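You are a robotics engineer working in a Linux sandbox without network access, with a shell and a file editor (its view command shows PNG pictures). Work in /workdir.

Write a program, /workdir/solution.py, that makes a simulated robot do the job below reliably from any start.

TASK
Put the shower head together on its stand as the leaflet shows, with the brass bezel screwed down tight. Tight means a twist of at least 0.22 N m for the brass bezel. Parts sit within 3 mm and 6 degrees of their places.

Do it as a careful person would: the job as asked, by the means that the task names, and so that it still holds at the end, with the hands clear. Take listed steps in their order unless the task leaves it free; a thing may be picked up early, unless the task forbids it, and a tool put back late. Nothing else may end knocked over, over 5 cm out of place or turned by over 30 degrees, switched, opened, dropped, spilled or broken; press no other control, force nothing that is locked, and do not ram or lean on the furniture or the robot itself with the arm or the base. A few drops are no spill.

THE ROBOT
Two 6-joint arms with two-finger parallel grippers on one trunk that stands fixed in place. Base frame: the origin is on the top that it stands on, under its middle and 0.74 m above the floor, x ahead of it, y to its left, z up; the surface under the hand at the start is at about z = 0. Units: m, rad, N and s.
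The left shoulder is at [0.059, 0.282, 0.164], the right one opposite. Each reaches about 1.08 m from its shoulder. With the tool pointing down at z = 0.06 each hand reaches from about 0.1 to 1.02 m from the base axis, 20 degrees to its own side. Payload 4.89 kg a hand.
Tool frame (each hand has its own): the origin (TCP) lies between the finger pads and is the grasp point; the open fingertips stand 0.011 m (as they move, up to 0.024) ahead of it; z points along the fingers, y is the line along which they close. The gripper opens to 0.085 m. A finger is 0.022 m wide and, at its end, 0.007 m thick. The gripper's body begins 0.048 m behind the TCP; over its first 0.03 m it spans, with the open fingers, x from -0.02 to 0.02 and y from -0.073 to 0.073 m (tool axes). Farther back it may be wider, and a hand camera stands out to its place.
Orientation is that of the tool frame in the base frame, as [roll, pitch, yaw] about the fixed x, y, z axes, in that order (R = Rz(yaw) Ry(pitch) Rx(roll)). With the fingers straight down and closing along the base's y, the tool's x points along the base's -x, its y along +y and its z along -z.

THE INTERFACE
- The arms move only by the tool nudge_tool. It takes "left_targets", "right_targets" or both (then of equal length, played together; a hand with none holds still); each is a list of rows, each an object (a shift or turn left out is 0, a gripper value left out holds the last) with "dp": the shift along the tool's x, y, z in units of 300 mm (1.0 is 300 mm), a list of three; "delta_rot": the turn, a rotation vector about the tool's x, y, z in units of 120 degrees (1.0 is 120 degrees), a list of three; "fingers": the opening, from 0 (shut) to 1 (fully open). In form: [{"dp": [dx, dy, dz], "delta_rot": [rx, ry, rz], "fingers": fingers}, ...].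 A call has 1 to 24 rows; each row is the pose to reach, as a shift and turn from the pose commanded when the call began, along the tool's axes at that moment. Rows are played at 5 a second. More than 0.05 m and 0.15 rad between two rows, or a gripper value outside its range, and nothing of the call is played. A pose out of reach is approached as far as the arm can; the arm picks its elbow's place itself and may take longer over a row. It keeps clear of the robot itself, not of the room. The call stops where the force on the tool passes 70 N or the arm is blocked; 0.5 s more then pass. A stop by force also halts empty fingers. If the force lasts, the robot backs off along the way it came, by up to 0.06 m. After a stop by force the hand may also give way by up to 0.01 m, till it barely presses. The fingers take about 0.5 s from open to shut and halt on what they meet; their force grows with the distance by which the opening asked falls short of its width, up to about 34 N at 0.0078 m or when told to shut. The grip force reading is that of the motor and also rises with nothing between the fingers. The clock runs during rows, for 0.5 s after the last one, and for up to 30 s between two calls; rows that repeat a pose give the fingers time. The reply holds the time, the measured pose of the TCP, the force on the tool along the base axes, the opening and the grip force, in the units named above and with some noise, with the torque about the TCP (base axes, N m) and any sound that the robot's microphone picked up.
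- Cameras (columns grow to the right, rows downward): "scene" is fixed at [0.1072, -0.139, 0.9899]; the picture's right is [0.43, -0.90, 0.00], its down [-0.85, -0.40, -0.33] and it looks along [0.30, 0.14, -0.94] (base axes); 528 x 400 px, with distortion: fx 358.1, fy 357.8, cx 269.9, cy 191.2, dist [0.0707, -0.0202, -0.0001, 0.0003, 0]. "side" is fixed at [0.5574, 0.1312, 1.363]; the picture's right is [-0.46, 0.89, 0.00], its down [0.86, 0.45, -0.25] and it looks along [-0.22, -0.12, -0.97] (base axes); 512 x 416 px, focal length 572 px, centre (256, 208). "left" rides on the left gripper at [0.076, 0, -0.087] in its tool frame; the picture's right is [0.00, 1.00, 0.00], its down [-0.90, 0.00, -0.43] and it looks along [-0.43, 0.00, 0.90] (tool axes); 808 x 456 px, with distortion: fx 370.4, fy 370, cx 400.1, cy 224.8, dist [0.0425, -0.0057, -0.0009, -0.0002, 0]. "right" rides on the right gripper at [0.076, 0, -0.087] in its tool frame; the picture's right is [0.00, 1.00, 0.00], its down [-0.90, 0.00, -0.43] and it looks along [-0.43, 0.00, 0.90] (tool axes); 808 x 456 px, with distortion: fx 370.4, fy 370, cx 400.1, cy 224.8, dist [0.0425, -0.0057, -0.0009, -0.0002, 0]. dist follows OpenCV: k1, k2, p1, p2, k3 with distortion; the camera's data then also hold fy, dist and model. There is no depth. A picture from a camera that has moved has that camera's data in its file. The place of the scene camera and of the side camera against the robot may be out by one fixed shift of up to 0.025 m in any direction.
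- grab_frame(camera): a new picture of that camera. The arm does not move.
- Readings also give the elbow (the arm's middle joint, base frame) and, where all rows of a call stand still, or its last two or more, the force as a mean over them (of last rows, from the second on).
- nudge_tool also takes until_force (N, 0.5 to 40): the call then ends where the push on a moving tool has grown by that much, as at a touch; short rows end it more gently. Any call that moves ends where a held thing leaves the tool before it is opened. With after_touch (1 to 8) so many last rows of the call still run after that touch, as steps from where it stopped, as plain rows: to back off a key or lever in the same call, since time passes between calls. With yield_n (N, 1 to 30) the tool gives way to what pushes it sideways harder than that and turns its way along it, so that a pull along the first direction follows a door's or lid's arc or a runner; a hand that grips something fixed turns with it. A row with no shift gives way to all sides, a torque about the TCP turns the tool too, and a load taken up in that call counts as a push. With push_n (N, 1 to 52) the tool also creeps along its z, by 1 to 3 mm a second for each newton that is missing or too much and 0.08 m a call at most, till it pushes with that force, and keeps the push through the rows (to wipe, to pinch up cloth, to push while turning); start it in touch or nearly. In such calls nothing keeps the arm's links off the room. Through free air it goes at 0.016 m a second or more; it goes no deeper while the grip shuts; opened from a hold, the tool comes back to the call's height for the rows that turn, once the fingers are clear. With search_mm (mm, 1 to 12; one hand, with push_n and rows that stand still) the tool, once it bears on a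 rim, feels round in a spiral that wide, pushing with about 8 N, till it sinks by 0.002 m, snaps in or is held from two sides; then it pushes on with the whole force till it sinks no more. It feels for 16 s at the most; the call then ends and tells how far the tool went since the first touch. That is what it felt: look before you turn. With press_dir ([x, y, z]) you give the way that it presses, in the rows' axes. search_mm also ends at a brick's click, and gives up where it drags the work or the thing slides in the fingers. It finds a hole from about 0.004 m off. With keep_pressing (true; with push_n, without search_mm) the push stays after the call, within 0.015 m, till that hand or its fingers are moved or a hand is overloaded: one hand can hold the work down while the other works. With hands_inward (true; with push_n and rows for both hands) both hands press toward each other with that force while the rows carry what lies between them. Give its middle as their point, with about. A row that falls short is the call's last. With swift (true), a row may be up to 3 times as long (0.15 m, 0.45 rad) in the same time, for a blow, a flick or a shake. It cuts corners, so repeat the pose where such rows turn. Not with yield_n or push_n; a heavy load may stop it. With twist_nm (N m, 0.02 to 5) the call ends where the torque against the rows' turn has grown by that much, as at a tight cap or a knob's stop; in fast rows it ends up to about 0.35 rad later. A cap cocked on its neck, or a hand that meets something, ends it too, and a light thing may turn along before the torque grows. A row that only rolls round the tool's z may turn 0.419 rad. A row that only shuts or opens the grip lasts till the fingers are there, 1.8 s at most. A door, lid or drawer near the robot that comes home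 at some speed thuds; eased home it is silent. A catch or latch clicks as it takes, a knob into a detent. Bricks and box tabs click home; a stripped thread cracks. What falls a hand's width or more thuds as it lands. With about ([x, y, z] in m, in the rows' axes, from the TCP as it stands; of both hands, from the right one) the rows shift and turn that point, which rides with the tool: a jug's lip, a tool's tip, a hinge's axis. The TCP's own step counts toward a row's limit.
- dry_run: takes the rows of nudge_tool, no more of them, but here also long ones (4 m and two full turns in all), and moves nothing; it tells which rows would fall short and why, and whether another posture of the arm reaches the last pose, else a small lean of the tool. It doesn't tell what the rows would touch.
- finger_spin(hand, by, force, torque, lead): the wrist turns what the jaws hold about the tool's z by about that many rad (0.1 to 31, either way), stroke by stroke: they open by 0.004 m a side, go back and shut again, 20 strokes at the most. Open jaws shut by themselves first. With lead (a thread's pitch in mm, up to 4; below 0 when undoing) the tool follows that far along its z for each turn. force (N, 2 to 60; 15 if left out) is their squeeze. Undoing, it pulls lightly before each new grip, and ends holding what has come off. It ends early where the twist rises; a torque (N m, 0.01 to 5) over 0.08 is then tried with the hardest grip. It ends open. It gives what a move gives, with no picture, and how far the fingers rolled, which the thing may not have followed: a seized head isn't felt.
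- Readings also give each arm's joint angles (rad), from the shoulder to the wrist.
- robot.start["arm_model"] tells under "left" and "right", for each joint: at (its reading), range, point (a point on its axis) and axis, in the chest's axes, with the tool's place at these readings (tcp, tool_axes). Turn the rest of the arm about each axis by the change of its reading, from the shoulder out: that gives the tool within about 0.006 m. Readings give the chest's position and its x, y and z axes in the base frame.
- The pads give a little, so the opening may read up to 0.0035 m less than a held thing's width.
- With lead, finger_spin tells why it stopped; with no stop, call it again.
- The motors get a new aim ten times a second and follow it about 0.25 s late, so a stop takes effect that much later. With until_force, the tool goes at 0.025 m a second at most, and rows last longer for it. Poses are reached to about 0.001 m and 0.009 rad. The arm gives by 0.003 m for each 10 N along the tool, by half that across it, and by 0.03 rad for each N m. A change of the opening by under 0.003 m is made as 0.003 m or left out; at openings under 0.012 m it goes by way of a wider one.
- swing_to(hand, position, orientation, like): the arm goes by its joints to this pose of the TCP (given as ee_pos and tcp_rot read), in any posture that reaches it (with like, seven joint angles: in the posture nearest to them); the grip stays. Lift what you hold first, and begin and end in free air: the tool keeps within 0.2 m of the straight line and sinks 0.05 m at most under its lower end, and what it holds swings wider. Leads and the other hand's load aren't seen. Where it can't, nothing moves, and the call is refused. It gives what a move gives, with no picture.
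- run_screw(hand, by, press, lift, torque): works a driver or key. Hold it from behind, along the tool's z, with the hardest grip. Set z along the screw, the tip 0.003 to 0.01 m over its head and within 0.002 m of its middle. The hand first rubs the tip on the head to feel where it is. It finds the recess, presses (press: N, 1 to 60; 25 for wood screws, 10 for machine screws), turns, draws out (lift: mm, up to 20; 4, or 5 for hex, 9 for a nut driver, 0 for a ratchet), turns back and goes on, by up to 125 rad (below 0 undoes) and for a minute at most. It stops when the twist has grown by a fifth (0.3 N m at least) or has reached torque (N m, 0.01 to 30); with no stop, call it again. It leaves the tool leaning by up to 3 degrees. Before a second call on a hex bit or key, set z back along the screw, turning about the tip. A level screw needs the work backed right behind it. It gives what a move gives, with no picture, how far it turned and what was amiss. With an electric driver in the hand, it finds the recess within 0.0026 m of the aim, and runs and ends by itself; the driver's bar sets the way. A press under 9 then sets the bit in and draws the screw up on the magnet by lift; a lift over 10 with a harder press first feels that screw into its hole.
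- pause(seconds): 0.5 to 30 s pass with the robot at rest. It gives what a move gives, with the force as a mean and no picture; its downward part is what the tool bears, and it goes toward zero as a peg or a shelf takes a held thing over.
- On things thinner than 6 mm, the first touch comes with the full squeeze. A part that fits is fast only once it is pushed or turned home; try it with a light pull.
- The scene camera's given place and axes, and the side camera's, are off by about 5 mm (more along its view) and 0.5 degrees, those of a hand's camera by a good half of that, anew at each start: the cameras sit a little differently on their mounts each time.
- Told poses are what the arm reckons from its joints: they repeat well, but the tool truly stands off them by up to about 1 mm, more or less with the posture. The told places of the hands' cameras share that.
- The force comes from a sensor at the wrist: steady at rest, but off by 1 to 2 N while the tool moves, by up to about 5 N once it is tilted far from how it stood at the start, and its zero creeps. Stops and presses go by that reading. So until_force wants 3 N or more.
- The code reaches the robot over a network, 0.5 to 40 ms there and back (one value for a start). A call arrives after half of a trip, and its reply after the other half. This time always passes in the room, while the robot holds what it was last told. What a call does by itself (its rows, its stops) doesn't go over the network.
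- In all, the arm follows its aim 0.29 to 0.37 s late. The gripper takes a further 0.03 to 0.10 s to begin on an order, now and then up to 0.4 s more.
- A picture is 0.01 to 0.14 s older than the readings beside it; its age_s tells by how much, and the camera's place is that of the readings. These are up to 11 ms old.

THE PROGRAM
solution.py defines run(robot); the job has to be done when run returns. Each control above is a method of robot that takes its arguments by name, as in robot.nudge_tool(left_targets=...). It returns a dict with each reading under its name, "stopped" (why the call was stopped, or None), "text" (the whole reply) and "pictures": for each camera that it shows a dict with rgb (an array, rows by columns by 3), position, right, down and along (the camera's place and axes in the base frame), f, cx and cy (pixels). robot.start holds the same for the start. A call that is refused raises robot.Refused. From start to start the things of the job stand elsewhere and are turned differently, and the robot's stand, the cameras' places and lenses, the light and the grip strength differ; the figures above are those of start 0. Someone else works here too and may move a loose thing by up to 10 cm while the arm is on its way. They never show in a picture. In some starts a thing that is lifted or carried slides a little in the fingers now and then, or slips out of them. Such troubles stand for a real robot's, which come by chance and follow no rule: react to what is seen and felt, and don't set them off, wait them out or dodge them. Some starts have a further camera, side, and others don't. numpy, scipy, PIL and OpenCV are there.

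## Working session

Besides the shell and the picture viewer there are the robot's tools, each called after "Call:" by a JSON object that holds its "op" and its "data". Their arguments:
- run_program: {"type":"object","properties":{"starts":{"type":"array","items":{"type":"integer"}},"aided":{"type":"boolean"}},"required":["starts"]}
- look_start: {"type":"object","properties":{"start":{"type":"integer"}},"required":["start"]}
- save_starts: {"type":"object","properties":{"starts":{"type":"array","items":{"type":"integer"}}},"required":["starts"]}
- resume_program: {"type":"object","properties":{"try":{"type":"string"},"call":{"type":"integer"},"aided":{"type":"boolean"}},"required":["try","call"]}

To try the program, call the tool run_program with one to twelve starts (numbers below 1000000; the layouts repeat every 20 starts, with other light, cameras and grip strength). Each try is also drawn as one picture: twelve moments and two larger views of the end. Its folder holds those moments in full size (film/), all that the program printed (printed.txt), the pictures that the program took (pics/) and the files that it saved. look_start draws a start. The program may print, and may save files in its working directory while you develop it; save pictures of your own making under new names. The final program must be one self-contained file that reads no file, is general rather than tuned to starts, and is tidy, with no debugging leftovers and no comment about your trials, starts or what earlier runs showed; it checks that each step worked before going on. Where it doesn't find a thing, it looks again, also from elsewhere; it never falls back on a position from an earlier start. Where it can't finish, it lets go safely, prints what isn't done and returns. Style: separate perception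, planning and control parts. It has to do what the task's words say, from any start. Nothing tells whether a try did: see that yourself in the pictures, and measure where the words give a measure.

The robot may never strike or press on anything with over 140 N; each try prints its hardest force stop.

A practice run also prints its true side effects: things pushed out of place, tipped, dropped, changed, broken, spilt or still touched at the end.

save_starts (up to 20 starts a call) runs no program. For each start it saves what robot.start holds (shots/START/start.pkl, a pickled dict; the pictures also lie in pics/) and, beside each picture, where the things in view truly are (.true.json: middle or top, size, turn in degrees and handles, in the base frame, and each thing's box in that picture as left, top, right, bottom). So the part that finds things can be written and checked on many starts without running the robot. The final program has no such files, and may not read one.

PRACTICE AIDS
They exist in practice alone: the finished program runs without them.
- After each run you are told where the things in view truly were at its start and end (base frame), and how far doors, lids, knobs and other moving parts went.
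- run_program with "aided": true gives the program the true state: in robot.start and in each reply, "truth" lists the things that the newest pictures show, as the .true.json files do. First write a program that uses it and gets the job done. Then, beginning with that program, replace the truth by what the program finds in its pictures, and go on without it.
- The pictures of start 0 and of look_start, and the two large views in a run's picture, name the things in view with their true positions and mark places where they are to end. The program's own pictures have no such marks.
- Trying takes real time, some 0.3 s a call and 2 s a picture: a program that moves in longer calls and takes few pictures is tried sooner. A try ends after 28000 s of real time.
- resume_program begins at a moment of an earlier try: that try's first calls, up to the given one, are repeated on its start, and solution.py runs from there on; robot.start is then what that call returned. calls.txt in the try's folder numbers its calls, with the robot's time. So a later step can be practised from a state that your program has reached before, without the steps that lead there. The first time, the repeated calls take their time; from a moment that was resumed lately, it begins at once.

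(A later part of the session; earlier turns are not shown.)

```bash
cd /workdir; cat src/c_planning.py
```

```text
# ======================================================================================
# Planning
# ======================================================================================

FULLY_OPEN = 0.085
TRAVEL_Z = 0.18          # the TCP passes over everything on the mat at this height
LOOK_BACK = 0.048        # the last look at a part is taken from this far above its grip
RING_LEAN = np.radians(35)


@dataclass(frozen=True)
class Part:
    shape: Shape
    width: float          # the opening of a good grip
    grip_height: float    # of the fingertips above the part's foot
    seat_z: float         # of the foot, when the part has been put on
    leeway: float = 1.8 * MM      # by how much it may be found above that


PARTS = (Part(FILTER, 0.0121, 7 * MM, 0.0960),
         Part(SWIRL, 0.0201, 9.5 * MM, 0.0997),
         Part(NOZZLE, 0.0420, 7.5 * MM, 0.1110),
         Part(RING, 0.0053, 0.0, 0.1020, leeway=3 * MM),
         Part(BEZEL, 0.0590, 5.5 * MM, 0.1120, leeway=2.5 * MM))


def attitude(yaw=0.0, tilt=(0.0, 0.0)):
    return axes_of(pose_at((0, 0, 0), tilt, yaw)) @ FINGERS_DOWN


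def yaw_and_tilt(axes):
    tilt = tilt_of(-axes[:, 2])
    level = turn([*-tilt, 0]) @ axes @ FINGERS_DOWN
    return np.arctan2(level[1, 0], level[0, 0]), tilt


def between(start, end, step, turn_step=0.14):
    """Tool poses on the straight way from start to end; the yaw never passes the wrist's stop."""
    (yaw0, tilt0), (yaw1, tilt1) = yaw_and_tilt(start[1]), yaw_and_tilt(end[1])
    shift, swing = end[0] - start[0], abs(yaw1 - yaw0) + np.linalg.norm(tilt1 - tilt0)
    count = max(1, int(np.ceil(max(np.linalg.norm(shift) / step, swing / turn_step))))
    return [(start[0] + k * shift, attitude(yaw0 + k * (yaw1 - yaw0), tilt0 + k * (tilt1 - tilt0)))
            for k in np.arange(1, count + 1) / count]


def raised(tool, by):
    return tool[0] + by * UP, tool[1]


def at_travel_height(tool):
    return raised(tool, max(TRAVEL_Z - tool[0][2], 0.0))


def over(place, z, yaw):
    """The tool upright above this place, with the TCP at this height."""
    return np.array([*place[:2], z]), attitude(yaw)


@dataclass(frozen=True)
class Hold:
    """How a part sits in a hand: its foot and its axis in the tool frame."""
    foot: np.ndarray
    axis: np.ndarray

    @classmethod
    def of(cls, pose, tool):
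        tcp, axes = tool
        return cls((pose[:3] - tcp) @ axes, axes_of(pose)[:, 2] @ axes)

    def pose(self, tool):
        """Where the part is when the tool stands so."""
        tcp, axes = tool
        return pose_at(tcp + axes @ self.foot, tilt_of(axes @ self.axis))

    def tool(self, pose, yaw):
        """Where the tool has to stand for the part to have this pose."""
        axes = attitude(yaw, pose[3:5]) @ turn([*tilt_of(-self.axis), 0]).T
        return pose[:3] - axes @ self.foot, axes


@dataclass(frozen=True)
class Grasp:
    """A way to take a part: from above, or leaning over the edge of the ring's holder."""
    yaw: float
    opening: float
    side: int = 0         # for the ring: toward which end of the tool's y its gripped wall lies
    leaning: bool = False

    def tool(self, part, pose):
        """Where the tool stands when it grips the part that has this pose."""
        if not self.side:
            return Hold((tip_ahead(part.width) + part.grip_height) * UP, -UP).tool(pose, self.yaw)
        if self.leaning:
            return leaning_hold(self.side, 2 * MM, self.opening).tool(pose, self.yaw)
        axis, across = axes_of(pose)[:, 2], self.side * attitude(self.yaw)[:, 1]
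        wall = pose[:3] + 26.8 * MM * unit(across - (across @ axis) * axis)
        return over(wall, wall[2] + tip_ahead(self.opening), self.yaw)


def leaning_hold(side, height, opening):
    """The hand leans out over a round thing, its inner pad's edge at the boss's radius and this height."""
    up = np.array([0, -side * np.sin(RING_LEAN), -np.cos(RING_LEAN)])
    out = np.array([0, side * np.cos(RING_LEAN), -np.sin(RING_LEAN)])
    edge = np.array([0, -side * opening / 2, tip_ahead(opening)])
    return Hold(edge - BOSS_RADIUS * out - height * up, up)


def hand_hull(opening):
    """Points on the surface of the fingers, the gripper and its camera, in the tool frame."""
    inner, tip = opening / 2, tip_ahead(opening)
    boxes = [((-0.011, 0.011), (inner, inner + 0.007), (tip, tip - 0.02)),
             ((-0.014, 0.014), (inner, inner + 0.018), (tip - 0.02, tip - 0.035)),
             ((-0.02, 0.02), (0, min(inner + 0.036, 0.073)), (tip - 0.035, -0.048)),
             ((-0.02, 0.02), (0, 0.073), (-0.048, -0.078)),
             ((-0.06, 0.045), (0, 0.045), (-0.078, -0.2)),
             ((0.045, 0.1), (0, 0.04), (-0.072, -0.115))]
    half = np.vstack([box_corners(*(np.linspace(a, b, 2 + int(abs(b - a) / 0.011)) for a, b in box))
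                      for box in boxes])
    return np.vstack([half, half * [1, -1, 1]])


@dataclass
class Layout:
    """What is known of the table: the mat's limits, the stand, the loose things, the ring's holder."""
    x_limits: tuple
    y_limits: tuple
    stand: np.ndarray
    loose: dict
    holder: np.ndarray = None

    def past_plate(self, points):
        """How far these points lie outside the stand's foot plate, seen from above."""
        return np.abs(((points - self.stand[:3]) @ axes_of(self.stand))[..., :2]).max(-1) - PLATE_HALF

    def resting(self, points):
        """These points, set down on the table, the mat or the stand's foot plate."""
        x, y = points[..., 0], points[..., 1]
        on_mat = (np.clip(x, *self.x_limits) == x) & (np.clip(y, *self.y_limits) == y)
        return np.stack([x, y, np.where(self.past_plate(points) < 0, PLATE_TOP, MAT_Z * on_mat)], -1)

    def on_holder(self, ring):
        """Whether the ring lies level at the height of its holder's seat."""
        return abs(ring[2] - MAT_Z - HOLDER_SEAT) < 3.5 * MM and np.linalg.norm(ring[3:5]) < 0.07

    def clearance(self, tool, opening, target):
        """The least distance from the hand to the stand, the leaflet and the things but the target."""
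        points = tool[0] + hand_hull(opening) @ tool[1].T
        x, z = points[:, 0], points[:, 2]

        def beside(distance, top):
            return np.maximum(distance, z - top).min()

        def off_axis(pose):
            return np.linalg.norm(points[:, :2] - pose[:2], axis=1)

        things = {**self.loose, HOLDER: self.holder}
        gaps = [beside(self.past_plate(points), PLATE_TOP),
                beside(off_axis(self.stand) - HEAD_RADIUS, HEAD_TOP),
                beside(0.94 * (self.x_limits[1] + 0.02 + 0.36 * z - x), 0.27)]
        gaps += [beside(off_axis(pose) - shape.radius, pose[2] + shape.height)
                 for shape, pose in things.items() if shape not in target and pose is not None]
        return min(gaps)

    def sides_for(self, place):
        """The hands, the one on this place's side of the stand first."""
        return ('left', 'right') if place[1] > self.stand[1] / 2 else ('right', 'left')

    def way_out(self, shape, pose):
        """The shift that takes a thing out from under the stand's head."""
        away = (pose[:3] - self.stand[:3]) * [1, 1, 0]
        return unit(away) * max(shape.radius + HEAD_RADIUS + 0.004 - np.linalg.norm(away), 0.0)


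def grasps_for(layout, part, pose):
    """The ways to take the part. On its holder the ring can only be taken with a leaning hand."""
    yaws = np.radians(np.arange(-135, 136, 15))
    if part.shape is not RING:
        return [Grasp(yaw, part.width + 0.012) for yaw in yaws]
    if layout.on_holder(pose):
        return [Grasp(yaw, 0.009, side, leaning=True) for yaw in yaws for side in (1, -1)]
    level_walls = [yaw for yaw in yaws if abs(attitude(yaw)[:, 0] @ axes_of(pose)[:, 2]) < 0.08]
    return [Grasp(yaw, 0.012, side) for yaw in level_walls for side in (1, -1)]


def ranked_grasps(layout, part, pose):
    """The grasps that keep the hand off everything, the roomiest and plainest first."""
    options = []
    for grasp in grasps_for(layout, part, pose):
        grip = grasp.tool(part, pose)
        target = (RING, HOLDER) if grasp.leaning else (part.shape,)
        room = min(layout.clearance(raised(grip, 3 * MM * abs(grasp.side)), grasp.opening, target),
                   layout.clearance(raised(grip, LOOK_BACK), FULLY_OPEN, target))
        if room > 0:
            options.append((min(room, 0.012) - 0.001 * abs(grasp.yaw) + 0.3 * grip[0][2], grasp))
    return [grasp for _, grasp in sorted(options, key=lambda option: -option[0])]


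def carry_way(grip, hold, stand, place_yaw):
    """The tool's poses from above the part, by its grip, to its place on the stand."""
    put = hold.tool(pose_at((*stand[:2], 0.105)), place_yaw)
    return [at_travel_height(grip), grip, at_travel_height(grip), at_travel_height(put), put]


def survey_poses(side):
    """Places with the whole mat in the camera's view. The first is out of the other hand's way."""
    sign = 1 if side == 'left' else -1
    return [(np.array([x, sign * y, z]), attitude(tilt=(0, 0.11)))
            for x, y, z in ((0.275, 0.33, 0.52), (0.3, 0.2, 0.45), (0.33, 0.42, 0.55))]


def lookouts(layout):
    """Further places from which to look for a thing, which between them see round the stand."""
    x, y = np.mean(layout.x_limits), np.mean(layout.y_limits)
    return [over((x + dx, y + dy), 0.3, 0.0) for dy in (0.13, -0.13, 0.36, -0.36) for dx in (-0.08, 0.04)]
```

```bash
cd /workdir; cat src/d_control.py
```

```text
# ======================================================================================
# Control
# ======================================================================================

class Setback(Exception):
    """A step did not work out and may be tried again."""


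class Hand:
    """One arm with its gripper and its camera."""

    def __init__(self, robot, side):
        self.robot, self.side = robot, side
        self.readings = dict(robot.start)
        self.mount = np.zeros(6)
        self.stand = None         # the stand's pose as this arm reckons it

    def read(self, name):
        return np.array(self.readings[f'{self.side}_{name}'])

    @property
    def tool(self):
        return self.read('ee_pos'), Rotation.from_euler('xyz', self.read('tcp_rot')).as_matrix()

    @property
    def opening(self):
        return float(self.read('opening'))

    @property
    def yaw(self):
        return yaw_and_tilt(self.tool[1])[0]

    @property
    def roll_room(self):
        """How far the wrist can still roll, forward and back."""
        return self.readings[f"{self.side} joints allow a turn about the tool's z of"]

    @property
    def twist(self):
        """The torque with which a thing under the hand resists being screwed down."""
        return float(self.read('wrist_torque')[2])

    def holds(self, part):
        return abs(self.opening - part.width) < 0.003 and self.read('gripper_force') > 4

    def look(self):
        picture = self.robot.grab_frame(camera=self.side)['pictures'][self.side]
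        return View(picture, *self.tool, self.opening, self.mount)

    def rows_to(self, poses):
        tcp, axes = self.tool
        return [{'dp': ((place - tcp) @ axes / 0.3).tolist(),
                 'delta_rot': (Rotation.from_matrix(axes.T @ turned).as_rotvec() / np.radians(120)).tolist()}
                for place, turned in poses]

    def can_follow(self, poses):
        path = [step for start, end in zip([self.tool, *poses], poses) for step in between(start, end, 1.0, 1.5)]
        try:
            reply = self.robot.dry_run(**{f'{self.side}_targets': self.rows_to(path)})
        except self.robot.Refused:
            return False
        return not reply.get(f'{self.side} hand would fall short')

    def play(self, rows, **options):
        """Play the rows; tells why they were stopped, or None."""
        try:
            self.readings.update(self.robot.nudge_tool(**{f'{self.side}_targets': rows}, **options))
        except self.robot.Refused as refusal:
            raise Setback(f'the {self.side} arm refused a move: {refusal}') from refusal
        return self.readings['stopped']

    def feel(self, tool, force=None, step=0.004, **options):
        """Go straight toward this pose; tells why the hand stopped before it, or None."""
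        if force:
            options['until_force'] = force
        for _ in range(6):
            path = between(self.tool, tool, step)
            stopped = self.play(self.rows_to(path[:24]), **options)
            if stopped or len(path) <= 24:
                break
        return stopped

    def move(self, tool, step=0.046, force=None):
        stopped = self.feel(tool, force, step)
        if stopped or np.linalg.norm(self.tool[0] - tool[0]) > 0.006:
            raise Setback(f'the {self.side} hand did not get through: {stopped or "out of reach"}')

    def shift(self, by, force=None, step=0.002):
        """Shift by this vector; with a force, tells whether something was touched on the way."""
        tcp, axes = self.tool
        return self.feel((tcp + by, axes), force, step) is not None

    def settle(self, tool):
        """Correct the small error that a move leaves."""
        for _ in range(5):
            tcp, axes = self.tool
            miss, twist = (tcp - tool[0]) @ axes, Rotation.from_matrix(axes.T @ tool[1]).as_rotvec()
            if np.linalg.norm(miss * [1, 1, 0.3]) < 0.45 * MM and np.linalg.norm(twist[:2]) < 0.008:
                break
            self.move((tcp + 0.7 * (tool[0] - tcp), tool[1]))

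    def rise(self):
        if self.tool[0][2] < TRAVEL_Z - 0.01:
            self.move(at_travel_height(self.tool))

    def travel(self, tool):
        """Go to this pose, over the top of everything unless it is close by."""
        tcp, axes = self.tool
        if np.linalg.norm((tcp - tool[0])[:2]) > 0.015 or np.abs(axes - tool[1]).max() > 0.15:
            self.rise()
            if tool[0][2] < TRAVEL_Z - 0.03:
                self.move(at_travel_height(tool))
        self.move(tool)

    def park(self):
        parking = survey_poses(self.side)[0]
        if np.linalg.norm(self.tool[0] - parking[0]) > 0.01:
            self.travel(parking)

    def grip(self, opening):
        return self.play([{'fingers': float(np.clip(opening / FULLY_OPEN, 0, 1))}])

    def roll(self, angle, step=0.41, **options):
        """Roll about the tool's z; tells how far the wrist went."""
        before = self.read('joint angles')[6]
        count = int(np.clip(np.ceil(abs(angle) / step), 1, 24))
        angle = np.clip(angle, -count * step, count * step)
        self.play([{'delta_rot': [0, 0, float(angle * k / count / np.radians(120))]} for k in range(1, count + 1)],
                  **options)
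        return self.read('joint angles')[6] - before


class Job:
    """The steps of the leaflet, each with its check."""

    STEPS_PER_PART = 12
    GOAL_TWIST = 0.35       # well over the 0.22 N m asked for, and too little to turn the stand

    def __init__(self, robot):
        self.hands = {side: Hand(robot, side) for side in ('left', 'right')}
        self.hand = None          # the one at work; the other one is parked
        self.layout = None
        self.mistakes = []        # sightings that a closer look did not bear out
        self.left_to_do = list(PARTS)

    def use(self, side):
        for hand in self.hands.values():
            if hand.side != side:
                hand.park()
        self.hand = self.hands[side]
        return self.hand

    # ---- finding things

    def survey(self):
        """Lift the hands over the leaflet, and look from new places until mat and stand are seen."""
        for hand in self.hands.values():
            hand.move(raised(hand.tool, max(0.42 - hand.tool[0][2], 0)))
        views = []
        for poses in zip(*map(survey_poses, self.hands)):
            for hand, pose in zip(self.hands.values(), poses):
                hand.travel(pose)
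                views.append(hand.look())
            limits = find_mat(views)
            stand = find_stand(views, *limits) if limits else None
            if stand is not None:
                return Layout(*limits, stand, {})
        raise Setback('the stand is nowhere to be seen')

    def views_round(self, stand, degrees):
        """Pictures of the stand from just above it, with the hand at these yaws."""
        views = []
        for yaw in np.radians(degrees):
            self.hand.travel(over(stand, TRAVEL_Z - 0.009, yaw))
            views.append(self.hand.look())
        return views

    def begin(self):
        """Find the stand, and measure it with each hand; that also checks the cameras' mounts."""
        self.layout = self.survey()
        for side in self.hands:
            hand = self.use(side)
            hand.stand, hand.mount = calibrate(self.views_round(self.layout.stand, (-80, 0, 80)), self.layout.stand)
            self.layout.stand = hand.stand

    def search(self, part):
        """The rough pose of the part; the places of the other loose parts are noted on the way."""
        shapes = [other.shape for other in self.left_to_do]
        for hand in self.hands.values():
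            hand.park()
        views = [hand.look() for hand in self.hands.values()]
        loose = self.layout.loose = find_parts(views, shapes, self.layout, self.mistakes)
        for lookout in lookouts(self.layout):
            if part.shape in loose:
                break
            hand = self.use(self.layout.sides_for(lookout[0])[0])
            if hand.can_follow([lookout]):
                hand.travel(lookout)
                loose.update(find_parts([hand.look()], shapes, self.layout, self.mistakes))
        if part.shape not in loose:
            self.mistakes.clear()
            raise Setback('it is nowhere to be seen')
        return loose[part.shape]

    # ---- taking a part

    def choose_grasp(self, part, pose):
        """Pick the hand; tells its grasp, and the yaw with which it can put the part on."""
        grasps = ranked_grasps(self.layout, part, pose)
        for side in self.layout.sides_for(pose):
            hand = self.use(side)
            up = [at_travel_height(hand.tool)]
            for grasp in grasps:
                grip = grasp.tool(part, pose)
                yaws = sorted({grasp.yaw, 0.0, 0.8, -0.8, 1.6, -1.6}, key=lambda yaw: abs(yaw - grasp.yaw))
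                ways = [up + carry_way(grip, Hold.of(pose, grip), hand.stand, yaw) for yaw in yaws]
                if hand.can_follow(ways[0][:4]):
                    for yaw, way in zip(yaws, ways):
                        if hand.can_follow(way):
                            return grasp, yaw
        raise Setback('no hand can get at it')

    def approach(self, part, pose):
        """Look at the part from above its grip until it stays put and the grasp suits it."""
        for _ in range(4):
            grasp, place_yaw = self.choose_grasp(part, pose)
            self.hand.travel(raised(grasp.tool(part, pose), LOOK_BACK))
            view = self.hand.look()
            seen = recognise(view, part.shape, pose, [(STAND, self.hand.stand)])
            if seen is None:
                self.mistakes.append((part.shape, pose))
                raise Setback('it is no longer where it was seen')
            if np.linalg.norm(seen[3:5]) < 0.04:
                seen[3:5] = 0
            change, pose = seen - pose, seen
            steady = np.linalg.norm(change[:3]) < 0.006 and np.linalg.norm(change[3:5]) < 0.09
            if steady and grasp in ranked_grasps(self.layout, part, pose):
                return pose, view, grasp, place_yaw
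        raise Setback('its place is not clear')

    def take(self, part, pose, view, grasp):
        """Grip the part; tells how it should sit in the hand."""
        hand, grip = self.hand, grasp.tool(part, pose)
        hand.grip(grasp.opening)
        if grasp.leaning:
            pose = self.straddle_ring(pose, view, grasp)
        elif part.shape is RING:
            hand.move(raised(grip, 0.008), step=0.02)
            hand.settle(raised(grip, 0.008))
            hand.shift(-0.011 * UP, force=3, step=0.7 * MM)
        else:
            hand.move(raised(grip, 0.022))
            hand.move(grip, step=0.004, force=6)
        hand.grip(part.width - 0.008)
        self.check_grip(part)
        return Hold.of(pose, hand.tool)

    def straddle_ring(self, ring, view, grasp):
        """Feel the inner finger onto the holder's boss and slide it to the boss's edge.

        Tells where the ring will be once the fingers have shut on its wall.
        """
        hand = self.hand
        guess = pose_at((*ring[:2], MAT_Z))
        holder = self.layout.holder = measure([view], HOLDER, guess, (0.0015, 0.0015, 0.0002, 0, 0, 0)).pose
        edge, axes = leaning_hold(grasp.side, BOSS_TOP, hand.opening).tool(holder, grasp.yaw)
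        lengthwise, across, along = (axes * [1, grasp.side, 1]).T
        out, offset = unit(across * [1, 1, 0]), ring[:3] - holder[:3]
        edge += (offset @ lengthwise) * lengthwise
        start = edge + (0.4 * (offset @ out) - 1.5 * MM) * across - 8 * MM * along, axes
        hand.move(start, step=0.02)
        hand.settle(start)
        if not hand.shift(15 * MM * along, force=3, step=0.63 * MM):
            raise Setback('the finger did not meet the holder')
        edge += along * (hand.tool[0] - edge)[2] / along[2] - 0.3 * MM * across
        hand.move((edge - 0.6 * MM * along, axes), step=MM)
        hand.move((edge + 0.6 * MM * along, axes), step=MM)
        return pose_at(holder[:3] + (offset @ lengthwise) * lengthwise + 2 * MM * out + HOLDER_SEAT * UP)

    def check_grip(self, part):
        if not self.hand.holds(part):
            raise Setback('the fingers do not hold it')

    # ---- putting a part on

    def carry(self, part, hold, yaw):
        """Bring the part over the stand; tells how it sits in the hand there."""
        hand = self.hand
        hand.move(at_travel_height(hand.tool), step=0.03)
        hand.move(hold.tool(pose_at((*hand.stand[:2], 0.15)), yaw), step=0.03)
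        self.check_grip(part)
        view = hand.look()
        seen = measure([view], part.shape, hold.pose(hand.tool), HELD_SPREAD)
        if seen.quality < 0.6:
            wider = measure([view], part.shape, hold.pose(hand.tool), LOOSE_SPREAD)
            seen = wider if wider.quality > seen.quality + 0.1 else seen
        if seen.quality < 0.35:
            raise Setback('it is not to be seen in the hand')
        return Hold.of(seen.pose, hand.tool)

    def lower(self, part, hold, yaw):
        """Lower the part on the stand's axis until it rests; tells the height of its foot."""
        hand, light = self.hand, part.shape is RING
        entry_z = 0.133 if part.shape in (RING, BEZEL) else 0.122
        above = hold.tool(pose_at((*hand.stand[:2], entry_z)), yaw)
        hand.move(above, step=0.01)
        hand.settle(above)
        hand.shift((part.seat_z - entry_z - 0.004) * UP, force=3 if light else 4, step=MM if light else 2 * MM)
        self.check_grip(part)
        return hold.pose(hand.tool)[2]

    def release(self, part):
        self.hand.shift(MM * UP)
        self.hand.grip(part.width + 0.007)
        self.hand.shift(0.035 * UP, step=0.01)

    def set_down(self, part, hold, yaw):
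        """Lower the part to its seat and let it go; the ring is let go round the nozzle plate."""
        lowest = HEAD_TOP + MM if part.shape is RING else part.seat_z + part.leeway
        for _ in range(3):
            hold = self.carry(part, hold, yaw)
            if self.lower(part, hold, yaw) < lowest:
                return self.release(part)
        raise Setback('it does not go down to its seat')

    def fetch(self, part):
        """Take the part from the table to the stand; if it will not go on, lay it down again."""
        pose, view, grasp, place_yaw = self.approach(part, self.search(part))
        hold, hand = self.take(part, pose, view, grasp), self.hand
        clear = hand.tool[0] + 0.008 * UP + self.layout.way_out(part.shape, pose), hand.tool[1]
        try:
            hand.move(clear, step=0.003)
            self.set_down(part, hold, place_yaw)
        except Setback:
            if hand.holds(part):
                hand.travel(raised(clear, 0.015))
                hand.shift(-0.025 * UP, force=4)
                self.release(part)
            raise

    # ---- on the stand

    def height_on_stand(self, part):
        """The height of the part's foot on the stand, or None if it is not there.

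        The outer parts are measured in a picture, the inner ones by a touch on their top.
        """
        hand = self.hand
        if part.shape in (RING, BEZEL):
            hand.rise()
            hand.grip(FULLY_OPEN)
            return find_on_stand(self.views_round(hand.stand, (60, -60)), part.shape, hand.stand, part.seat_z)
        top = part.seat_z + part.shape.height + tip_ahead(0)
        hand.travel(over(hand.stand, top + 0.025, hand.yaw))
        hand.grip(0)
        touched = hand.shift((top - 0.004 - hand.tool[0][2]) * UP, force=4, step=1.3 * MM)
        above_seat = hand.tool[0][2] - top
        hand.shift(0.03 * UP, step=0.01)
        hand.grip(FULLY_OPEN)
        return part.seat_z + above_seat if touched and above_seat > -1.5 * MM else None

    def centre(self, part):
        """Shut the fingers loosely round a part that lies askew on the stand, from several sides."""
        hand, width = self.hand, 2 * part.shape.radius + MM
        tips = part.seat_z + 0.004 if part.shape is RING else RIM_TOP + 0.002
        for yaw in np.radians((-45, 45, 0)):
            around = over(hand.stand, tips + tip_ahead(width), yaw)
            hand.travel(raised(around, 0.025))
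            hand.move(around, step=0.004, force=6)
            hand.grip(width)
            hand.grip(FULLY_OPEN)

    def regrip_bezel(self, z, squeeze):
        """Let go of the bezel, whose foot is at this height, roll back and grip it again."""
        hand, bezel = self.hand, PARTS[-1]
        hand.grip(bezel.width + 0.01)
        hand.roll(hand.roll_room[1] + 0.2)
        hand.settle(over(hand.stand, z + bezel.grip_height + tip_ahead(bezel.width), hand.yaw))
        hand.grip(bezel.width - squeeze)
        self.check_grip(bezel)

    def tighten(self):
        """Turn on in small steps until the twist is reached, and let go at once if it is."""
        for _ in range(8):
            self.hand.roll(np.radians(2.5))
            if self.hand.twist > self.GOAL_TWIST:
                self.hand.grip(PARTS[-1].width + 0.01)
                return True
        return False

    def screw_down(self, z):
        """Turn the bezel home from this height: quickly while it runs free, slowly near its seat."""
        hand, bezel = self.hand, PARTS[-1]
        tight_z = bezel.seat_z - THREAD_TURNS * THREAD_PITCH
        if z > bezel.seat_z - MM:
            z, free = bezel.seat_z, 2 * np.pi * THREAD_TURNS - 0.6
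        else:
            free = max(2 * np.pi * (z - tight_z - 1.5 * MM) / THREAD_PITCH, 0.0)
        around = over(hand.stand, z + bezel.grip_height + tip_ahead(bezel.width), hand.yaw)
        hand.travel(raised(around, 0.02))
        hand.move(around, step=0.004, force=6)
        turned, squeeze = 0.0, 0.004
        while turned < free + 3 * np.pi:
            if not hand.holds(bezel) or hand.roll_room[0] < 1.3:
                self.regrip_bezel(max(z - THREAD_PITCH * turned / (2 * np.pi), tight_z), squeeze)
            if turned < free - 0.05:
                turned += hand.roll(min(hand.roll_room[0] - 0.1, free - turned), push_n=4, twist_nm=0.3)
                free = turned if hand.readings['stopped'] else free
                continue
            turned += hand.roll(0.6, step=0.025, twist_nm=0.25)
            if hand.readings['stopped']:
                if self.tighten():
                    hand.shift(0.035 * UP, step=0.01)
                    return
                turned, squeeze = turned + 1.0, 0.008
                hand.grip(bezel.width - squeeze)
        raise Setback('it does not get tight')

    # ---- the whole job

    def let_go(self):
        """Open the working hand and take it up out of the way."""
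        if self.hand and self.hand.opening < FULLY_OPEN - 0.003:
            self.hand.grip(self.hand.opening + 0.008)
            self.hand.rise()
            self.hand.grip(FULLY_OPEN)

    def fit(self, part):
        """Do what the part's state calls for and check it, until the part is in its place."""
        z, twisted, checked = None, False, True
        for _ in range(self.STEPS_PER_PART):
            try:
                if not checked:
                    self.let_go()
                elif z is None:
                    self.fetch(part)
                elif z > part.seat_z + part.leeway:
                    self.centre(part)
                else:
                    self.screw_down(z)
                    twisted = True
                z, checked = self.height_on_stand(part), True
            except Setback as setback:
                print(f'{part.shape.name}: {setback}')
                checked = False
                continue
            if z is None or z > part.seat_z + part.leeway:
                continue
            if part.shape is not BEZEL or (twisted and z < part.seat_z - THREAD_TURNS * THREAD_PITCH + part.leeway):
                return
        raise Setback(f'the {part.shape.name} could not be fitted')

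    def withdraw(self):
        for step in (self.let_go, *(hand.park for hand in self.hands.values())):
            try:
                step()
            except Setback as setback:
                print(setback)


def run(robot):
    job = Job(robot)
    try:
        job.begin()
        while job.left_to_do:
            job.fit(job.left_to_do[0])
            print(f'The {job.left_to_do.pop(0).shape.name} is in its place.')
    except Setback as setback:
        print(f'Stopped: {setback}. Not done:', ', '.join(part.shape.name for part in job.left_to_do))
    finally:
        job.withdraw()
```

```bash
cd /workdir; cat dev/build.sh dev/shim.py dev/drop.py dev/ev.sh dev/lg.sh dev/t.py; ls; ls dev; ls runs 2>/dev/null | tail -5
```

```text
#!/bin/bash
cd /workdir; cat src/[a-d]_*.py > solution.py
for x in "$@"; do cat dev/$x.py >> solution.py; done
python3 -c "import ast;ast.parse(open('solution.py').read())" && wc -l solution.py


# ---- development shim
import pickle as _pk, sys as _sys, time as _time
np.set_printoptions(precision=4, suppress=True, linewidth=220)
_N = [0]; _T0 = _time.time(); _LAST = {}
def _caller(n=2):
    f = _sys._getframe(n); names = []
    while f and len(names) < 3:
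        if not f.f_code.co_name.startswith(('<', '_')): names.append(f.f_code.co_name)
        f = f.f_back
    return names
def _look(self):
    reply = self.robot.grab_frame(camera=self.side); picture = reply['pictures'][self.side]; _N[0] += 1
    d = dict(picture); rgb = d.pop('rgb'); name = 'v%03d_%s' % (_N[0], _caller()[0]); _LAST['truth'] = reply.get('truth')
    d.update(tcp=self.tool[0], R=self.tool[1], truth=reply.get('truth'), opening=self.opening, side=self.side, mount=self.mount, stand=self.stand, png=cv2.imencode('.png', rgb[..., ::-1])[1])
    _pk.dump(d, open(name + '.pkl', 'wb')); _LAST['name'] = name
    print('  look', name, self.side, 't=%.0f real=%.0f' % (self.readings['clock'], _time.time() - _T0))
    return View(picture, *self.tool, self.opening, self.mount)
Hand.look = _look
_measure = measure
def _count():
    _LAST['k'] = _LAST.get('k', 0) + 1; return _LAST['k']
def measure(views, shape, guess, spread, others=()):
    s = _measure(views, shape, guess, spread, others)
    if _caller()[0] != 'calibrate':
        t = [(t['centre'], t['foot_top_z'], t['tilt']) for t in _LAST.get('truth') or [] if t['name'] == shape.name]
        print('  measure', _caller()[0], shape.name, 'q=%.2f' % s.quality, s.pose[:3], 'tilt', np.degrees(s.pose[3:5]).round(1), 'vs guess', ((s.pose - guess)[:3] * 1e3).round(1), 'truth', t)
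        _pk.dump(dict(view=_LAST['name'], n=len(views), shape=shape.name, guess=guess, pose=s.pose, q=s.quality, caller=_caller()[0]), open('m_%s_%s_%d.pkl' % (_LAST['name'], shape.name[:3], _count()), 'wb'))
    return s
_play = Hand.play
def _logged(self, rows, **options):
    stopped = _play(self, rows, **options); r = self.readings
    notes = [l[:110] for l in r['text'].split('\n') if l and not l.startswith(('left_', 'right_', 'chest', 'clock', 'head')) and 'joints allow' not in l]
    print('    %.1f %s %s n=%d %s p=%s yaw=%.0f F=%s Tz=%.2f w=%.1f %s' % (r['clock'], self.side[0], '<'.join(_caller()), len(rows), options or '', (self.tool[0] * 1e3).round(1), np.degrees(yaw_and_tilt(self.tool[1])[0]), self.read('wrist_force'), self.read('wrist_torque')[2], self.opening * 1e3, notes or ''))
    return stopped
Hand.play = _logged
def _truth(hand, name):
    return [(t['centre'], t['foot_top_z'], t['tilt'], t['yaw']) for t in hand.readings.get('truth') or [] if t['name'] == name]
_hos = Job.height_on_stand
def _height(self, part):
    z = _hos(self, part); print('EVT stand', part.shape.name, z and round(z * 1e3, 1), _truth(self.hand, part.shape.name)); return z
Job.height_on_stand = _height
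_low = Job.lower
def _lower(self, part, hold, yaw):
    z = _low(self, part, hold, yaw); print('EVT lowered', part.shape.name, round(z * 1e3, 1)); return z
Job.lower = _lower
_take = Job.take
def _taking(self, part, pose, view, grasp):
    print('EVT take', part.shape.name, self.hand.side, (pose[:3] * 1e3).round(1), np.degrees(pose[3:5]).round(0), 'yaw %.0f' % np.degrees(grasp.yaw), grasp.side, grasp.leaning, [(t['centre'], t['foot_top_z'], t['tilt']) for t in _LAST.get('truth') or [] if t['name'] == part.shape.name])
    return _take(self, part, pose, view, grasp)
Job.take = _taking
_search = Job.search
def _searching(self, part):
    pose = _search(self, part); print('EVT found', part.shape.name, (pose[:3] * 1e3).round(0), [(t['centre'], t['foot_top_z'], t['tilt']) for t in _LAST.get('truth') or [] if t['name'] == part.shape.name]); return pose
Job.search = _searching
_run = run
def run(robot):
    try:
        _run(robot)
    except Exception:
        import traceback; traceback.print_exc(file=_sys.stdout)
    print('\n' * 3000)

_DROPPED = set(); _carry = Job.carry
def _dropping(self, part, hold, yaw):
    if part.shape.name in _DROPPED: return _carry(self, part, hold, yaw)
    _DROPPED.add(part.shape.name); H = self.hand
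    rng = np.random.default_rng(int(abs(H.stand[0] * 1e7)) % 100000 + len(_DROPPED))
    up = at_travel_height(H.tool); legs = [between(H.tool, up, 0.03), between(up, hold.tool(pose_at((*H.stand[:2], 0.15)), yaw), 0.03)]
    leg = int(rng.random() < 0.75)
    if leg: H.move(up, step=0.03)
    path = between(H.tool, legs[leg][-1], 0.03)[:24]; k = rng.integers(len(path)); rows = H.rows_to(path[:k + 3])
    for row in rows[k:]: row['fingers'] = (part.width + 0.006) / FULLY_OPEN
    H.play(rows); H.play([{}] * 3)
    print('EVT DROP', part.shape.name, 'leg', leg, k, len(path), _truth(H, part.shape.name))
    raise Setback('dropped')
Job.carry = _dropping
def _fit(self, part, _orig=Job.fit):
    try:
        _orig(self, part)
    except Setback as s:
        print('EVT GAVE UP', s); self.let_go()
Job.fit = _fit; Job.STEPS_PER_PART = 8
#!/bin/bash
# ev.sh run : events and messages
grep -E '^(EVT|RES|The |Stopped|Traceback|  File|[A-Za-z]+Error|(filter|swirl|nozzle|sealing|brass) [a-z]+:|the )' runs/$1/printed.txt | sed -E 's/; the commanded.*//; s/^EVT //; s/ (screen|insert|plate)//; s/sealing //; s/brass //; s/, / /g' | cut -c1-${W:-150}
#!/bin/bash
# lg.sh run [pattern] [after] 
sed -E "s/'head pan[^]]*\]',? ?//; s/\[\]//; s/: the force on the tool changed by as much.*/ touch/" runs/$1/printed.txt | grep -v '^$' | cut -c1-${W:-230}
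import sys,glob,os,time; sys.path.insert(0,'/workdir/dev')
from pk import load
from mont import mont
for f in sorted(glob.glob('/workdir/src/[a-c]_*.py')): exec(compile(open(f).read(),f,'exec'))
np.set_printoptions(precision=2,suppress=True,linewidth=200)
def V(f,mount=np.zeros(6)):
    d=load(f); v=View(d,d['tcp'],d['R'],float(d['opening']),mount); v.d=d; return v
RUNS=[r for r in sorted(glob.glob('/workdir/runs/02[678]_*')) if os.path.exists(r+'/stand_right_80.pkl')]
def truth(r):
    T={}
    for s in('left','right'):
        for t in load(f'{r}/survey_{s}.pkl')['truth']: T[t['name']]=t
    T['stand']=np.array(T['sealing ring']['centre'])*[1,1,0]+[0.02,0.205,0.01]
    return T
def draw(v,things,half=None,sc=3,gain=1.0,others=()):
    im=np.clip(v.rgb[...,::-1]*255*gain,0,255).astype(np.uint8); im[v.free==0,2]+=40
    c=v.project(things[0][1][:3]+UP*things[0][0].height/2) if half else None
    if half:
        M=np.array([[sc,0,(half-c[0])*sc],[0,sc,(half-c[1])*sc]]); im=cv2.warpAffine(im,M,(2*half*sc,2*half*sc),flags=cv2.INTER_CUBIC)
    else: M=np.array([[sc,0,0],[0,sc,0.]]); im=cv2.warpAffine(im,M,(808*sc,456*sc),flags=cv2.INTER_CUBIC)
    for sh,p in things:
        for u in v.project(placed(visible_edges(v,sh,p,others)[0],p)): cv2.circle(im,tuple(np.round(M@[*u,1]).astype(int)),1,(0,255,0),-1)
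    return im
def VV(f):
    d=load(f); v=View(d,d['tcp'],d['R'],float(d['opening']),d['mount']); v.d=d; return v
def M(f):
    import pickle
    m=pickle.load(open(f,'rb')); v=VV(os.path.dirname(f)+'/'+m['view']+'.pkl'); m['sh']=[s for s in(FILTER,SWIRL,NOZZLE,RING,BEZEL,HOLDER,STAND) if s.name==m['shape']][0]; return m,v
dev
pics
runs
shots
solution.py
src
start0
build.sh
c1.py
c2.py
drop.py
e1.py
e10.py
e11.py
e12.py
e13.py
e14.py
e15.py
e16.py
e17.py
e2.py
e3.py
e4.py
e5.py
e6.py
e7.py
e8.py
e9.py
ev.sh
geo.py
lg.sh
lib0.py
lib1.py
mont.py
pk.py
shim.py
show.py
t.py
t1.py
t10.py
t11.py
t12.py
t2.py
t3.py
t4.py
t5.py
t6.py
t7.py
t8.py
t9.py
x1.py
x2.py
x3.py
x4.py
x5.py
x6.py
044_start175
044_start176
044_start177
044_start178
044_start179
```

```bash
cd /workdir; cat dev/t10.py; echo ------; cat dev/t11.py; echo ------; cat dev/t12.py; echo -----; cat dev/t9.py; echo ----; dev/ev.sh 044_start176; df -h . | tail -1; du -sh runs
```

```text
from t import *
import pickle
ims=[]; seen=set()
for r in sorted(glob.glob('/workdir/runs/044_*')):
    G={}
    for f in sorted(glob.glob(r+'/m_*approach_*')):
        m=pickle.load(open(f,'rb'))
        if m['caller']!='straddle_ring' and 'hol' not in m['shape'][:3]: G.setdefault(m['view'],[]).append(f)
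    for view,fs in G.items():
        if len(fs)<2: continue
        out=[]; best=None
        for f in fs:
            m,v=M(f); l=likeness(v,m['sh'],m['pose'],[(STAND,v.d['stand'])]); out.append('%.2f*%.2f'%(m['q'],l))
            if best is None or m['q']>best['q']: best=m
        t=[t for t in v.d['truth'] if t['name']==m['shape']]
        key=(r,m['shape'])
        if key in seen or not t or np.hypot(*(np.array(t[0]['centre'])[:2]-m['guess'][:2]))>0.03: continue
        seen.add(key)
        print(len(ims),r[-3:],view,m['shape'][:4],' '.join(out),(best['pose'][:3]*1e3).round(),np.degrees(best['pose'][3:5]).round(),t[0]['centre'],t[0]['tilt'])
        im=draw(v,[(m['sh'],best['pose'])],half=90,sc=2,others=[(STAND,v.d['stand'])]); cv2.putText(im,str(len(ims)),(5,25),0,0.9,(0,255,255),2); ims.append(im)
mont(ims,'/tmp/m.png',4)
------
from t import *
import pickle
angle = np.linspace(0, 2 * np.pi, 72, endpoint=False); outward=np.stack([np.cos(angle), np.sin(angle), 0 * angle], 1)
SH={s.name:s for s in(FILTER,SWIRL,NOZZLE,RING,BEZEL)}
rows=[]
files=[]
for r in sorted(glob.glob('/workdir/runs/0[234]*')):
    fs=sorted(glob.glob(r+'/survey_*.pkl'))+sorted(glob.glob(r+'/v00[12]_*.pkl'))
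    cl=sorted(glob.glob(r+'/v*_take.pkl')+glob.glob(r+'/v*_approach.pkl'))[:12]
    files+=[(f,0) for f in fs]+[(f,1) for f in cl]
for f,close in files:
    try: d=load(f); v=View(d,d['tcp'],d['R'],float(d['opening']),d.get('mount',np.zeros(6)))
    except Exception as e: continue
    T={t['name']:t for t in d.get('truth') or []}
    oth=[(STAND,pose_at(np.array(T['shower head shell']['centre'])*[1,1,0]+[0,0,.01]))] if 'shower head shell' in T else []
    for n,t in T.items():
        if n not in SH or t['centre'][2]>0.05 or t.get('tilt',0)>25: continue
        sh=SH[n]; p=pose_at(np.array(t['centre'])-sh.height/2*UP)
        if close and np.linalg.norm(p[:2]-d['tcp'][:2])>0.04: continue
        e=visible_edges(v,sh,p,oth)
        if len(e[0])<0.8*len(visible_edges(v,sh,p)[0]) or len(e[0])<80: continue
        G=p+np.c_[box_corners(np.arange(-8,9)*MM,np.arange(-8,9)*MM,(0,)),np.zeros((289,3))]
        a=edge_agreement(v,edge_field(v.lab*np.float32(sh.channels),v.free,1.0),e,G); p=G[a.argmax()]
        def tint(r,h):
            P=placed((r*outward+h*UP)*MM,p); k=v.sees(P)&~hidden(P,v.origin,sh,p)
            return np.median(sample(v.tint,v.project(P[k])),0) if k.sum()>7 else np.full(3,np.nan)
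        rows.append(dict(f=f[14:],close=close,n=n,a=a.max(),l=likeness(v,sh,p,oth),T={k:tint(*k) for k in((16,3),(13,15),(13,4),(3,16),(30,0),(28,3),(25,15),(10,15),(40,0),(20.6,4))}))
pickle.dump(rows,open('/tmp/cues.pkl','wb'))
------
import pickle,numpy as np
np.set_printoptions(precision=2,suppress=True,linewidth=200)
R=pickle.load(open('/tmp/cues.pkl','rb'))
def pc(tag,x): x=np.array(x); x=x[~np.isnan(x)]; print('  %-28s'%tag,len(x),np.percentile(x,[0,2,10,50,90,98,100]))
for close in(0,1):
  print('close',close)
  S=lambda n:[r for r in R if r['n'].startswith(n) and r['close']==close]
  for n in('fil','swi','noz','sea','bra'): pc(n+' agree',[r['a'] for r in S(n)]); pc(n+' like',[r['l'] for r in S(n)])
  pc('swirl blue',[r['T'][16,3]@[0,-1,1] for r in S('swi')]); pc('swirl b-g',[r['T'][16,3][2] for r in S('swi')]); pc('mat blue',[r['T'][40,0]@[0,-1,1] for r in S('swi')]); pc('mat b-g',[r['T'][40,0][2] for r in S('swi')])
  pc('swirl-mat b-g',[(r['T'][16,3]-r['T'][40,0])[2] for r in S('swi')])
  pc('filter blue',[r['T'][16,3]@[0,-1,1] for r in S('fil')])
  pc('filter stem',[r['T'][3,16][0]-r['T'][30,0][0] for r in S('fil')])
  for n,k in(('fil',(13,4)),('noz',(13,15))): pc(n+' warmth',[r['T'][k]@[0,.55,-.83] for r in S(n)]); pc(n+' stain',[r['T'][k]@[0,.83,.55] for r in S(n)])
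  pc('ring red',[r['T'][28,3]@[0,1,.5] for r in S('sea')])
  pc('bezel yellow',[r['T'][10,15][2]-r['T'][25,15][2] for r in S('bra')])
-----
from t import *
# on-stand picture check, present and absent
for r in sorted(glob.glob('/workdir/runs/032_*'))[int(sys.argv[1])::2]:
    for f in sorted(glob.glob(r+'/m_*inspect_[nsb][oer]*')):
        m,v=M(f); st=v.d['stand']; out=[]
        for sh,z in((RING,0.102),(BEZEL,0.112)):
            others = [(STAND, st)] + [(NOZZLE, pose_at((*st[:2], RIM_TOP - 3 * MM)))] * (sh is RING)
            o=[]
            for zz, spread in ((z, SEATED_SPREAD), (RIM_TOP + 0.004, LOOSE_SPREAD), (HEAD_TOP, FALLEN_SPREAD)):
                s=measure([v],sh,pose_at((*st[:2],zz)),spread,others); o.append('%.2f*%.2f@%.1f'%(s.quality,likeness(v,sh,s.pose,others),s.pose[2]*1e3))
            out.append(sh.name[:4]+' '+' '.join(o))
        print(r[-3:],m['shape'][:4],' | '.join(out))
----
found filter [397. 245.  10.] [([0.395 0.246 0.019] [0.01 0.027] 0)]
take filter left [394.2 245.9   9. ] [0. 0.] yaw 0 0 False [([0.395 0.246 0.019] [0.01 0.027] 0)]
DROP filter leg 1 7 8 [([0.423 0.15 0.019] [0.01 0.027] 180 27.0)]
filter: dropped
stand filter None [([0.423 0.15 0.019] [0.01 0.027] 180 27.0)]
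found filter [434. 156.  10.] [([0.423 0.15 0.019] [0.01 0.027] 180)]
filter: it is no longer where it was seen
stand filter None [([0.423 0.15 0.019] [0.01 0.027] 180 27.0)]
filter: it is nowhere to be seen
stand filter None [([0.423 0.15 0.019] [0.01 0.027] 180 27.0)]
found filter [433. 155.  10.] [([0.423 0.15 0.019] [0.01 0.027] 180)]
filter: it is no longer where it was seen
stand filter None [([0.423 0.15 0.019] [0.01 0.027] 180 27.0)]
GAVE UP the filter could not be fitted
The filter is in its place.
found swirl [446. 101.  10.] [([0.446 0.099 0.018] [0.01 0.026] 0)]
take swirl left [445.4  98.7  10. ] [0. 0.] yaw 0 0 False [([0.446 0.099 0.018] [0.01 0.026] 0)]
DROP swirl leg 1 2 5 [([0.399 0.062 0.036] [0.028 0.044] 0 -76.0)]
swirl: dropped
stand swirl None [([0.399 0.062 0.036] [0.028 0.044] 0 -76.0)]
found swirl [400.  63.  28.] [([0.399 0.062 0.036] [0.028 0.044] 0)]
take swirl left [398.2  62.9  28.2] [0. 0.] yaw -105 0 False [([0.399 0.062 0.036] [0.028 0.044] 0)]
lowered swirl 113.8
lowered swirl 97.6
stand swirl None [([0.335 0.014 0.104] [0.096 0.112] 0 -76.0)]
found swirl [363. -59.  10.] [([0.335 0.014 0.104] [0.096 0.112] 0)]
swirl: no hand can get at it
stand swirl None [([0.335 0.014 0.104] [0.096 0.112] 0 -76.0)]
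found swirl [350. -29.  28.] [([0.335 0.014 0.104] [0.096 0.112] 0)]
swirl: no hand can get at it
stand swirl None [([0.335 0.014 0.104] [0.096 0.112] 0 -76.0)]
found swirl [350. -29.  28.] [([0.335 0.014 0.104] [0.096 0.112] 0)]
swirl: no hand can get at it
GAVE UP the swirl could not be fitted
The swirl is in its place.
found nozzle [338. 134.  10.] [([0.337 0.136 0.018] [0.01 0.025] 0)]
take nozzle left [336.1 135.2   9.5] [0. 0.] yaw 0 0 False [([0.337 0.136 0.018] [0.01 0.025] 0)]
DROP nozzle leg 1 3 5 [([0.322 0.064 0.036] [0.028 0.043] 180 21.0)]
nozzle: dropped
stand nozzle None [([0.322 0.064 0.036] [0.028 0.043] 180 21.0)]
nozzle: it is nowhere to be seen
stand nozzle None [([0.322 0.064 0.036] [0.028 0.043] 180 21.0)]
nozzle: it is nowhere to be seen
stand nozzle None [([0.322 0.064 0.036] [0.028 0.043] 180 21.0)]
found nozzle [323.  60.  28.] [([0.322 0.064 0.036] [0.028 0.043] 180)]
nozzle: no hand can get at it
stand nozzle None [([0.322 0.064 0.036] [0.028 0.043] 180 21.0)]
GAVE UP the nozzle could not be fitted
The nozzle is in its place.
found ring [ 316. -192.   19.] [([0.315 -0.19 0.021] [0.019 0.023] 0)]
take ring right [ 316.9 -190.2   17.8] [0. 0.] yaw 0 -1 True [([0.315 -0.19 0.021] [0.019 0.023] 0)]
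DROP ring leg 1 0 7 [([0.313 -0.229 0.018] [0.01 0.026] 12 -94.0)]
ring: dropped
stand ring None [([0.313 -0.229 0.018] [0.01 0.026] 12 -94.0)]
found ring [ 316. -233.   19.] [([0.313 -0.229 0.018] [0.01 0.026] 12)]
take ring right [ 315.8 -228.4   15.6] [12. -1.] yaw 0 -1 False [([0.313 -0.229 0.018] [0.01 0.026] 12)]
lowered ring 115.4
stand ring 102.9 [([0.335 0.015 0.104] [0.102 0.106] 0 -98.0)]
The ring is in its place.
found bezel [494. -33.  10.] [([0.492 -0.028 0.018] [0.01 0.025] 0)]
take bezel right [493.5 -28.6   9.8] [0. 0.] yaw 0 0 False [([0.492 -0.028 0.018] [0.01 0.025] 0)]
DROP bezel leg 1 2 6 [([0.436 -0.011 0.018] [0.01 0.025] 0 -45.0)]
bezel: dropped
stand bezel 94.7 [([0.436 -0.011 0.018] [0.01 0.025] 0 -45.0)]
bezel: the fingers do not hold it
bezel: the right hand did not get through: out of reach
bezel: the right hand did not get through: out of reach
bezel: the right hand did not get through: out of reach
bezel: the right hand did not get through: out of reach
bezel: the right hand did not get through: out of reach
GAVE UP the bezel could not be fitted
The bezel is in its place.
the right hand did not get through: out of reach
/dev/vda        252G  4.3G   77G   6% /
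2.8G	runs
```

```bash
cd /workdir; dev/lg.sh 044_start176 | grep -n -E "screw_down|regrip|let_go|rise" | tail -40
```

```text
16:    27.9 r feel<move<rise n=1  p=[332.9  12.5 179.5] yaw=-80 F=[-0.4  0.2  0. ] Tz=0.00 w=85.2 
40:    59.1 l grip<let_go<fit n=1  p=[333.6  14.6 181.5] yaw=-0 F=[ 0.6 -0.7 -0.1] Tz=-0.02 w=26.4 
41:    60.4 l grip<let_go<fit n=1  p=[333.6  14.6 181.5] yaw=-0 F=[ 0.7 -0.8 -0.2] Tz=-0.01 w=85.2 
48:    71.9 l feel<move<rise n=1  p=[334.5  14.4 179.4] yaw=-0 F=[ 0.7 -0.8 -0.1] Tz=-0.03 w=85.2 
61:    84.2 l feel<move<rise n=2  p=[434.  155.9 179.8] yaw=0 F=[ 0.4 -0.6  0. ] Tz=-0.03 w=85.2 
68:    96.2 l feel<move<rise n=1  p=[333.8  15.1 179.3] yaw=0 F=[ 0.6 -0.8 -0.3] Tz=-0.03 w=85.2 
98:    151.4 r feel<move<rise n=1  p=[335.6  14.6 179.9] yaw=0 F=[-0.3  0.2  0. ] Tz=0.01 w=84.8 
111:    164.1 l feel<move<rise n=2  p=[433.5 155.3 179.5] yaw=-0 F=[ 0.9 -0.7  0.3] Tz=-0.03 w=85.2 
120:    175.9 l feel<move<rise n=1  p=[334.9  15.  180.5] yaw=0 F=[ 1.5 -0.8 -0.1] Tz=-0.01 w=85.2 
140:    198.1 l grip<let_go<fit n=1  p=[335.5  14.3 183.7] yaw=0 F=[ 1.  -0.7 -0.5] Tz=-0.03 w=34.4 
141:    199.4 l grip<let_go<fit n=1  p=[335.5  14.3 183.7] yaw=0 F=[ 0.8 -0.8 -0.3] Tz=-0.02 w=85.2 
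148:    210.9 l feel<move<rise n=1  p=[334.3  14.7 180. ] yaw=-0 F=[ 0.8 -0.9  0.1] Tz=-0.02 w=85.2 
188:    258.1 l feel<move<rise n=1  p=[334.3  14.3 179.4] yaw=-105 F=[ 0.8 -0.7  0.3] Tz=-0.01 w=85.2 
200:    278.0 l feel<move<rise n=1  p=[333.8  14.3 179.2] yaw=0 F=[ 0.9 -1.   0. ] Tz=-0.01 w=85.2 
212:    297.5 l feel<move<rise n=1  p=[333.9  15.9 179.6] yaw=-0 F=[ 1.4 -0.5  0.1] Tz=-0.01 w=85.2 
238:    322.1 l grip<let_go<fit n=1  p=[335.6  14.5 179.4] yaw=-0 F=[ 1.  -0.6 -0.1] Tz=0.00 w=56.0 
239:    323.2 l grip<let_go<fit n=1  p=[335.6  14.4 179.4] yaw=-0 F=[ 1.  -0.7 -0.5] Tz=0.00 w=85.2 
355:    501.5 r grip<let_go<fit n=1  p=[ 324.6 -142.8  175.7] yaw=-0 F=[-1.3  0.6  1.4] Tz=-0.09 w=18.8 
356:    502.8 r grip<let_go<fit n=1  p=[ 324.6 -142.8  175.6] yaw=-0 F=[-1.1  0.7  1.7] Tz=-0.08 w=84.8 
374:    522.1 r feel<move<rise n=3  p=[ 315.5 -191.6  179.6] yaw=-0 F=[ 0.6 -0.9 -0.5] Tz=-0.04 w=84.8 
431:    586.0 r grip<let_go<fit n=1  p=[362.4   8.1 176.1] yaw=0 F=[-0.1  0.7 -0.2] Tz=0.01 w=73.6 
432:    587.1 r grip<let_go<fit n=1  p=[362.4   8.1 176. ] yaw=0 F=[ 0.   0.8 -0.3] Tz=0.01 w=85.2 
441:    597.8 r feel<move<screw_down n=6 {'until_force': 6} p=[337.5  15.4 119.1] yaw=-60 F=[-0.7  0.2  0. ] Tz=0.02 w=85.2 
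442:    598.9 r grip<regrip_bezel<screw_down n=1  p=[337.4  15.4 119.1] yaw=-60 F=[-0.5 -0.1  0.4] Tz=0.03 w=69.2 
443:    602.0 r roll<regrip_bezel<screw_down n=12  p=[337.3  15.5 118.8] yaw=-162 F=[-0.1  0.3 -0.2] Tz=0.02 w=69.2 
447:    605.8 r grip<regrip_bezel<screw_down n=1  p=[337.4  14.6 130.2] yaw=-162 F=[-0.8  0.7 -0.1] Tz=-0.01 w=55.2 
449:    606.9 r grip<let_go<fit n=1  p=[337.4  14.6 130.2] yaw=-162 F=[-0.7  0.7 -0.1] Tz=-0.01 w=63.2 
450:    608.0 r feel<move<rise n=2  p=[336.9  14.6 180.3] yaw=-162 F=[ 0.3  0.4 -0.4] Tz=-0.02 w=63.2 
451:    609.1 r grip<let_go<fit n=1  p=[336.9  14.6 180.4] yaw=-162 F=[ 0.6  0.5 -0.4] Tz=-0.01 w=85.2 
```

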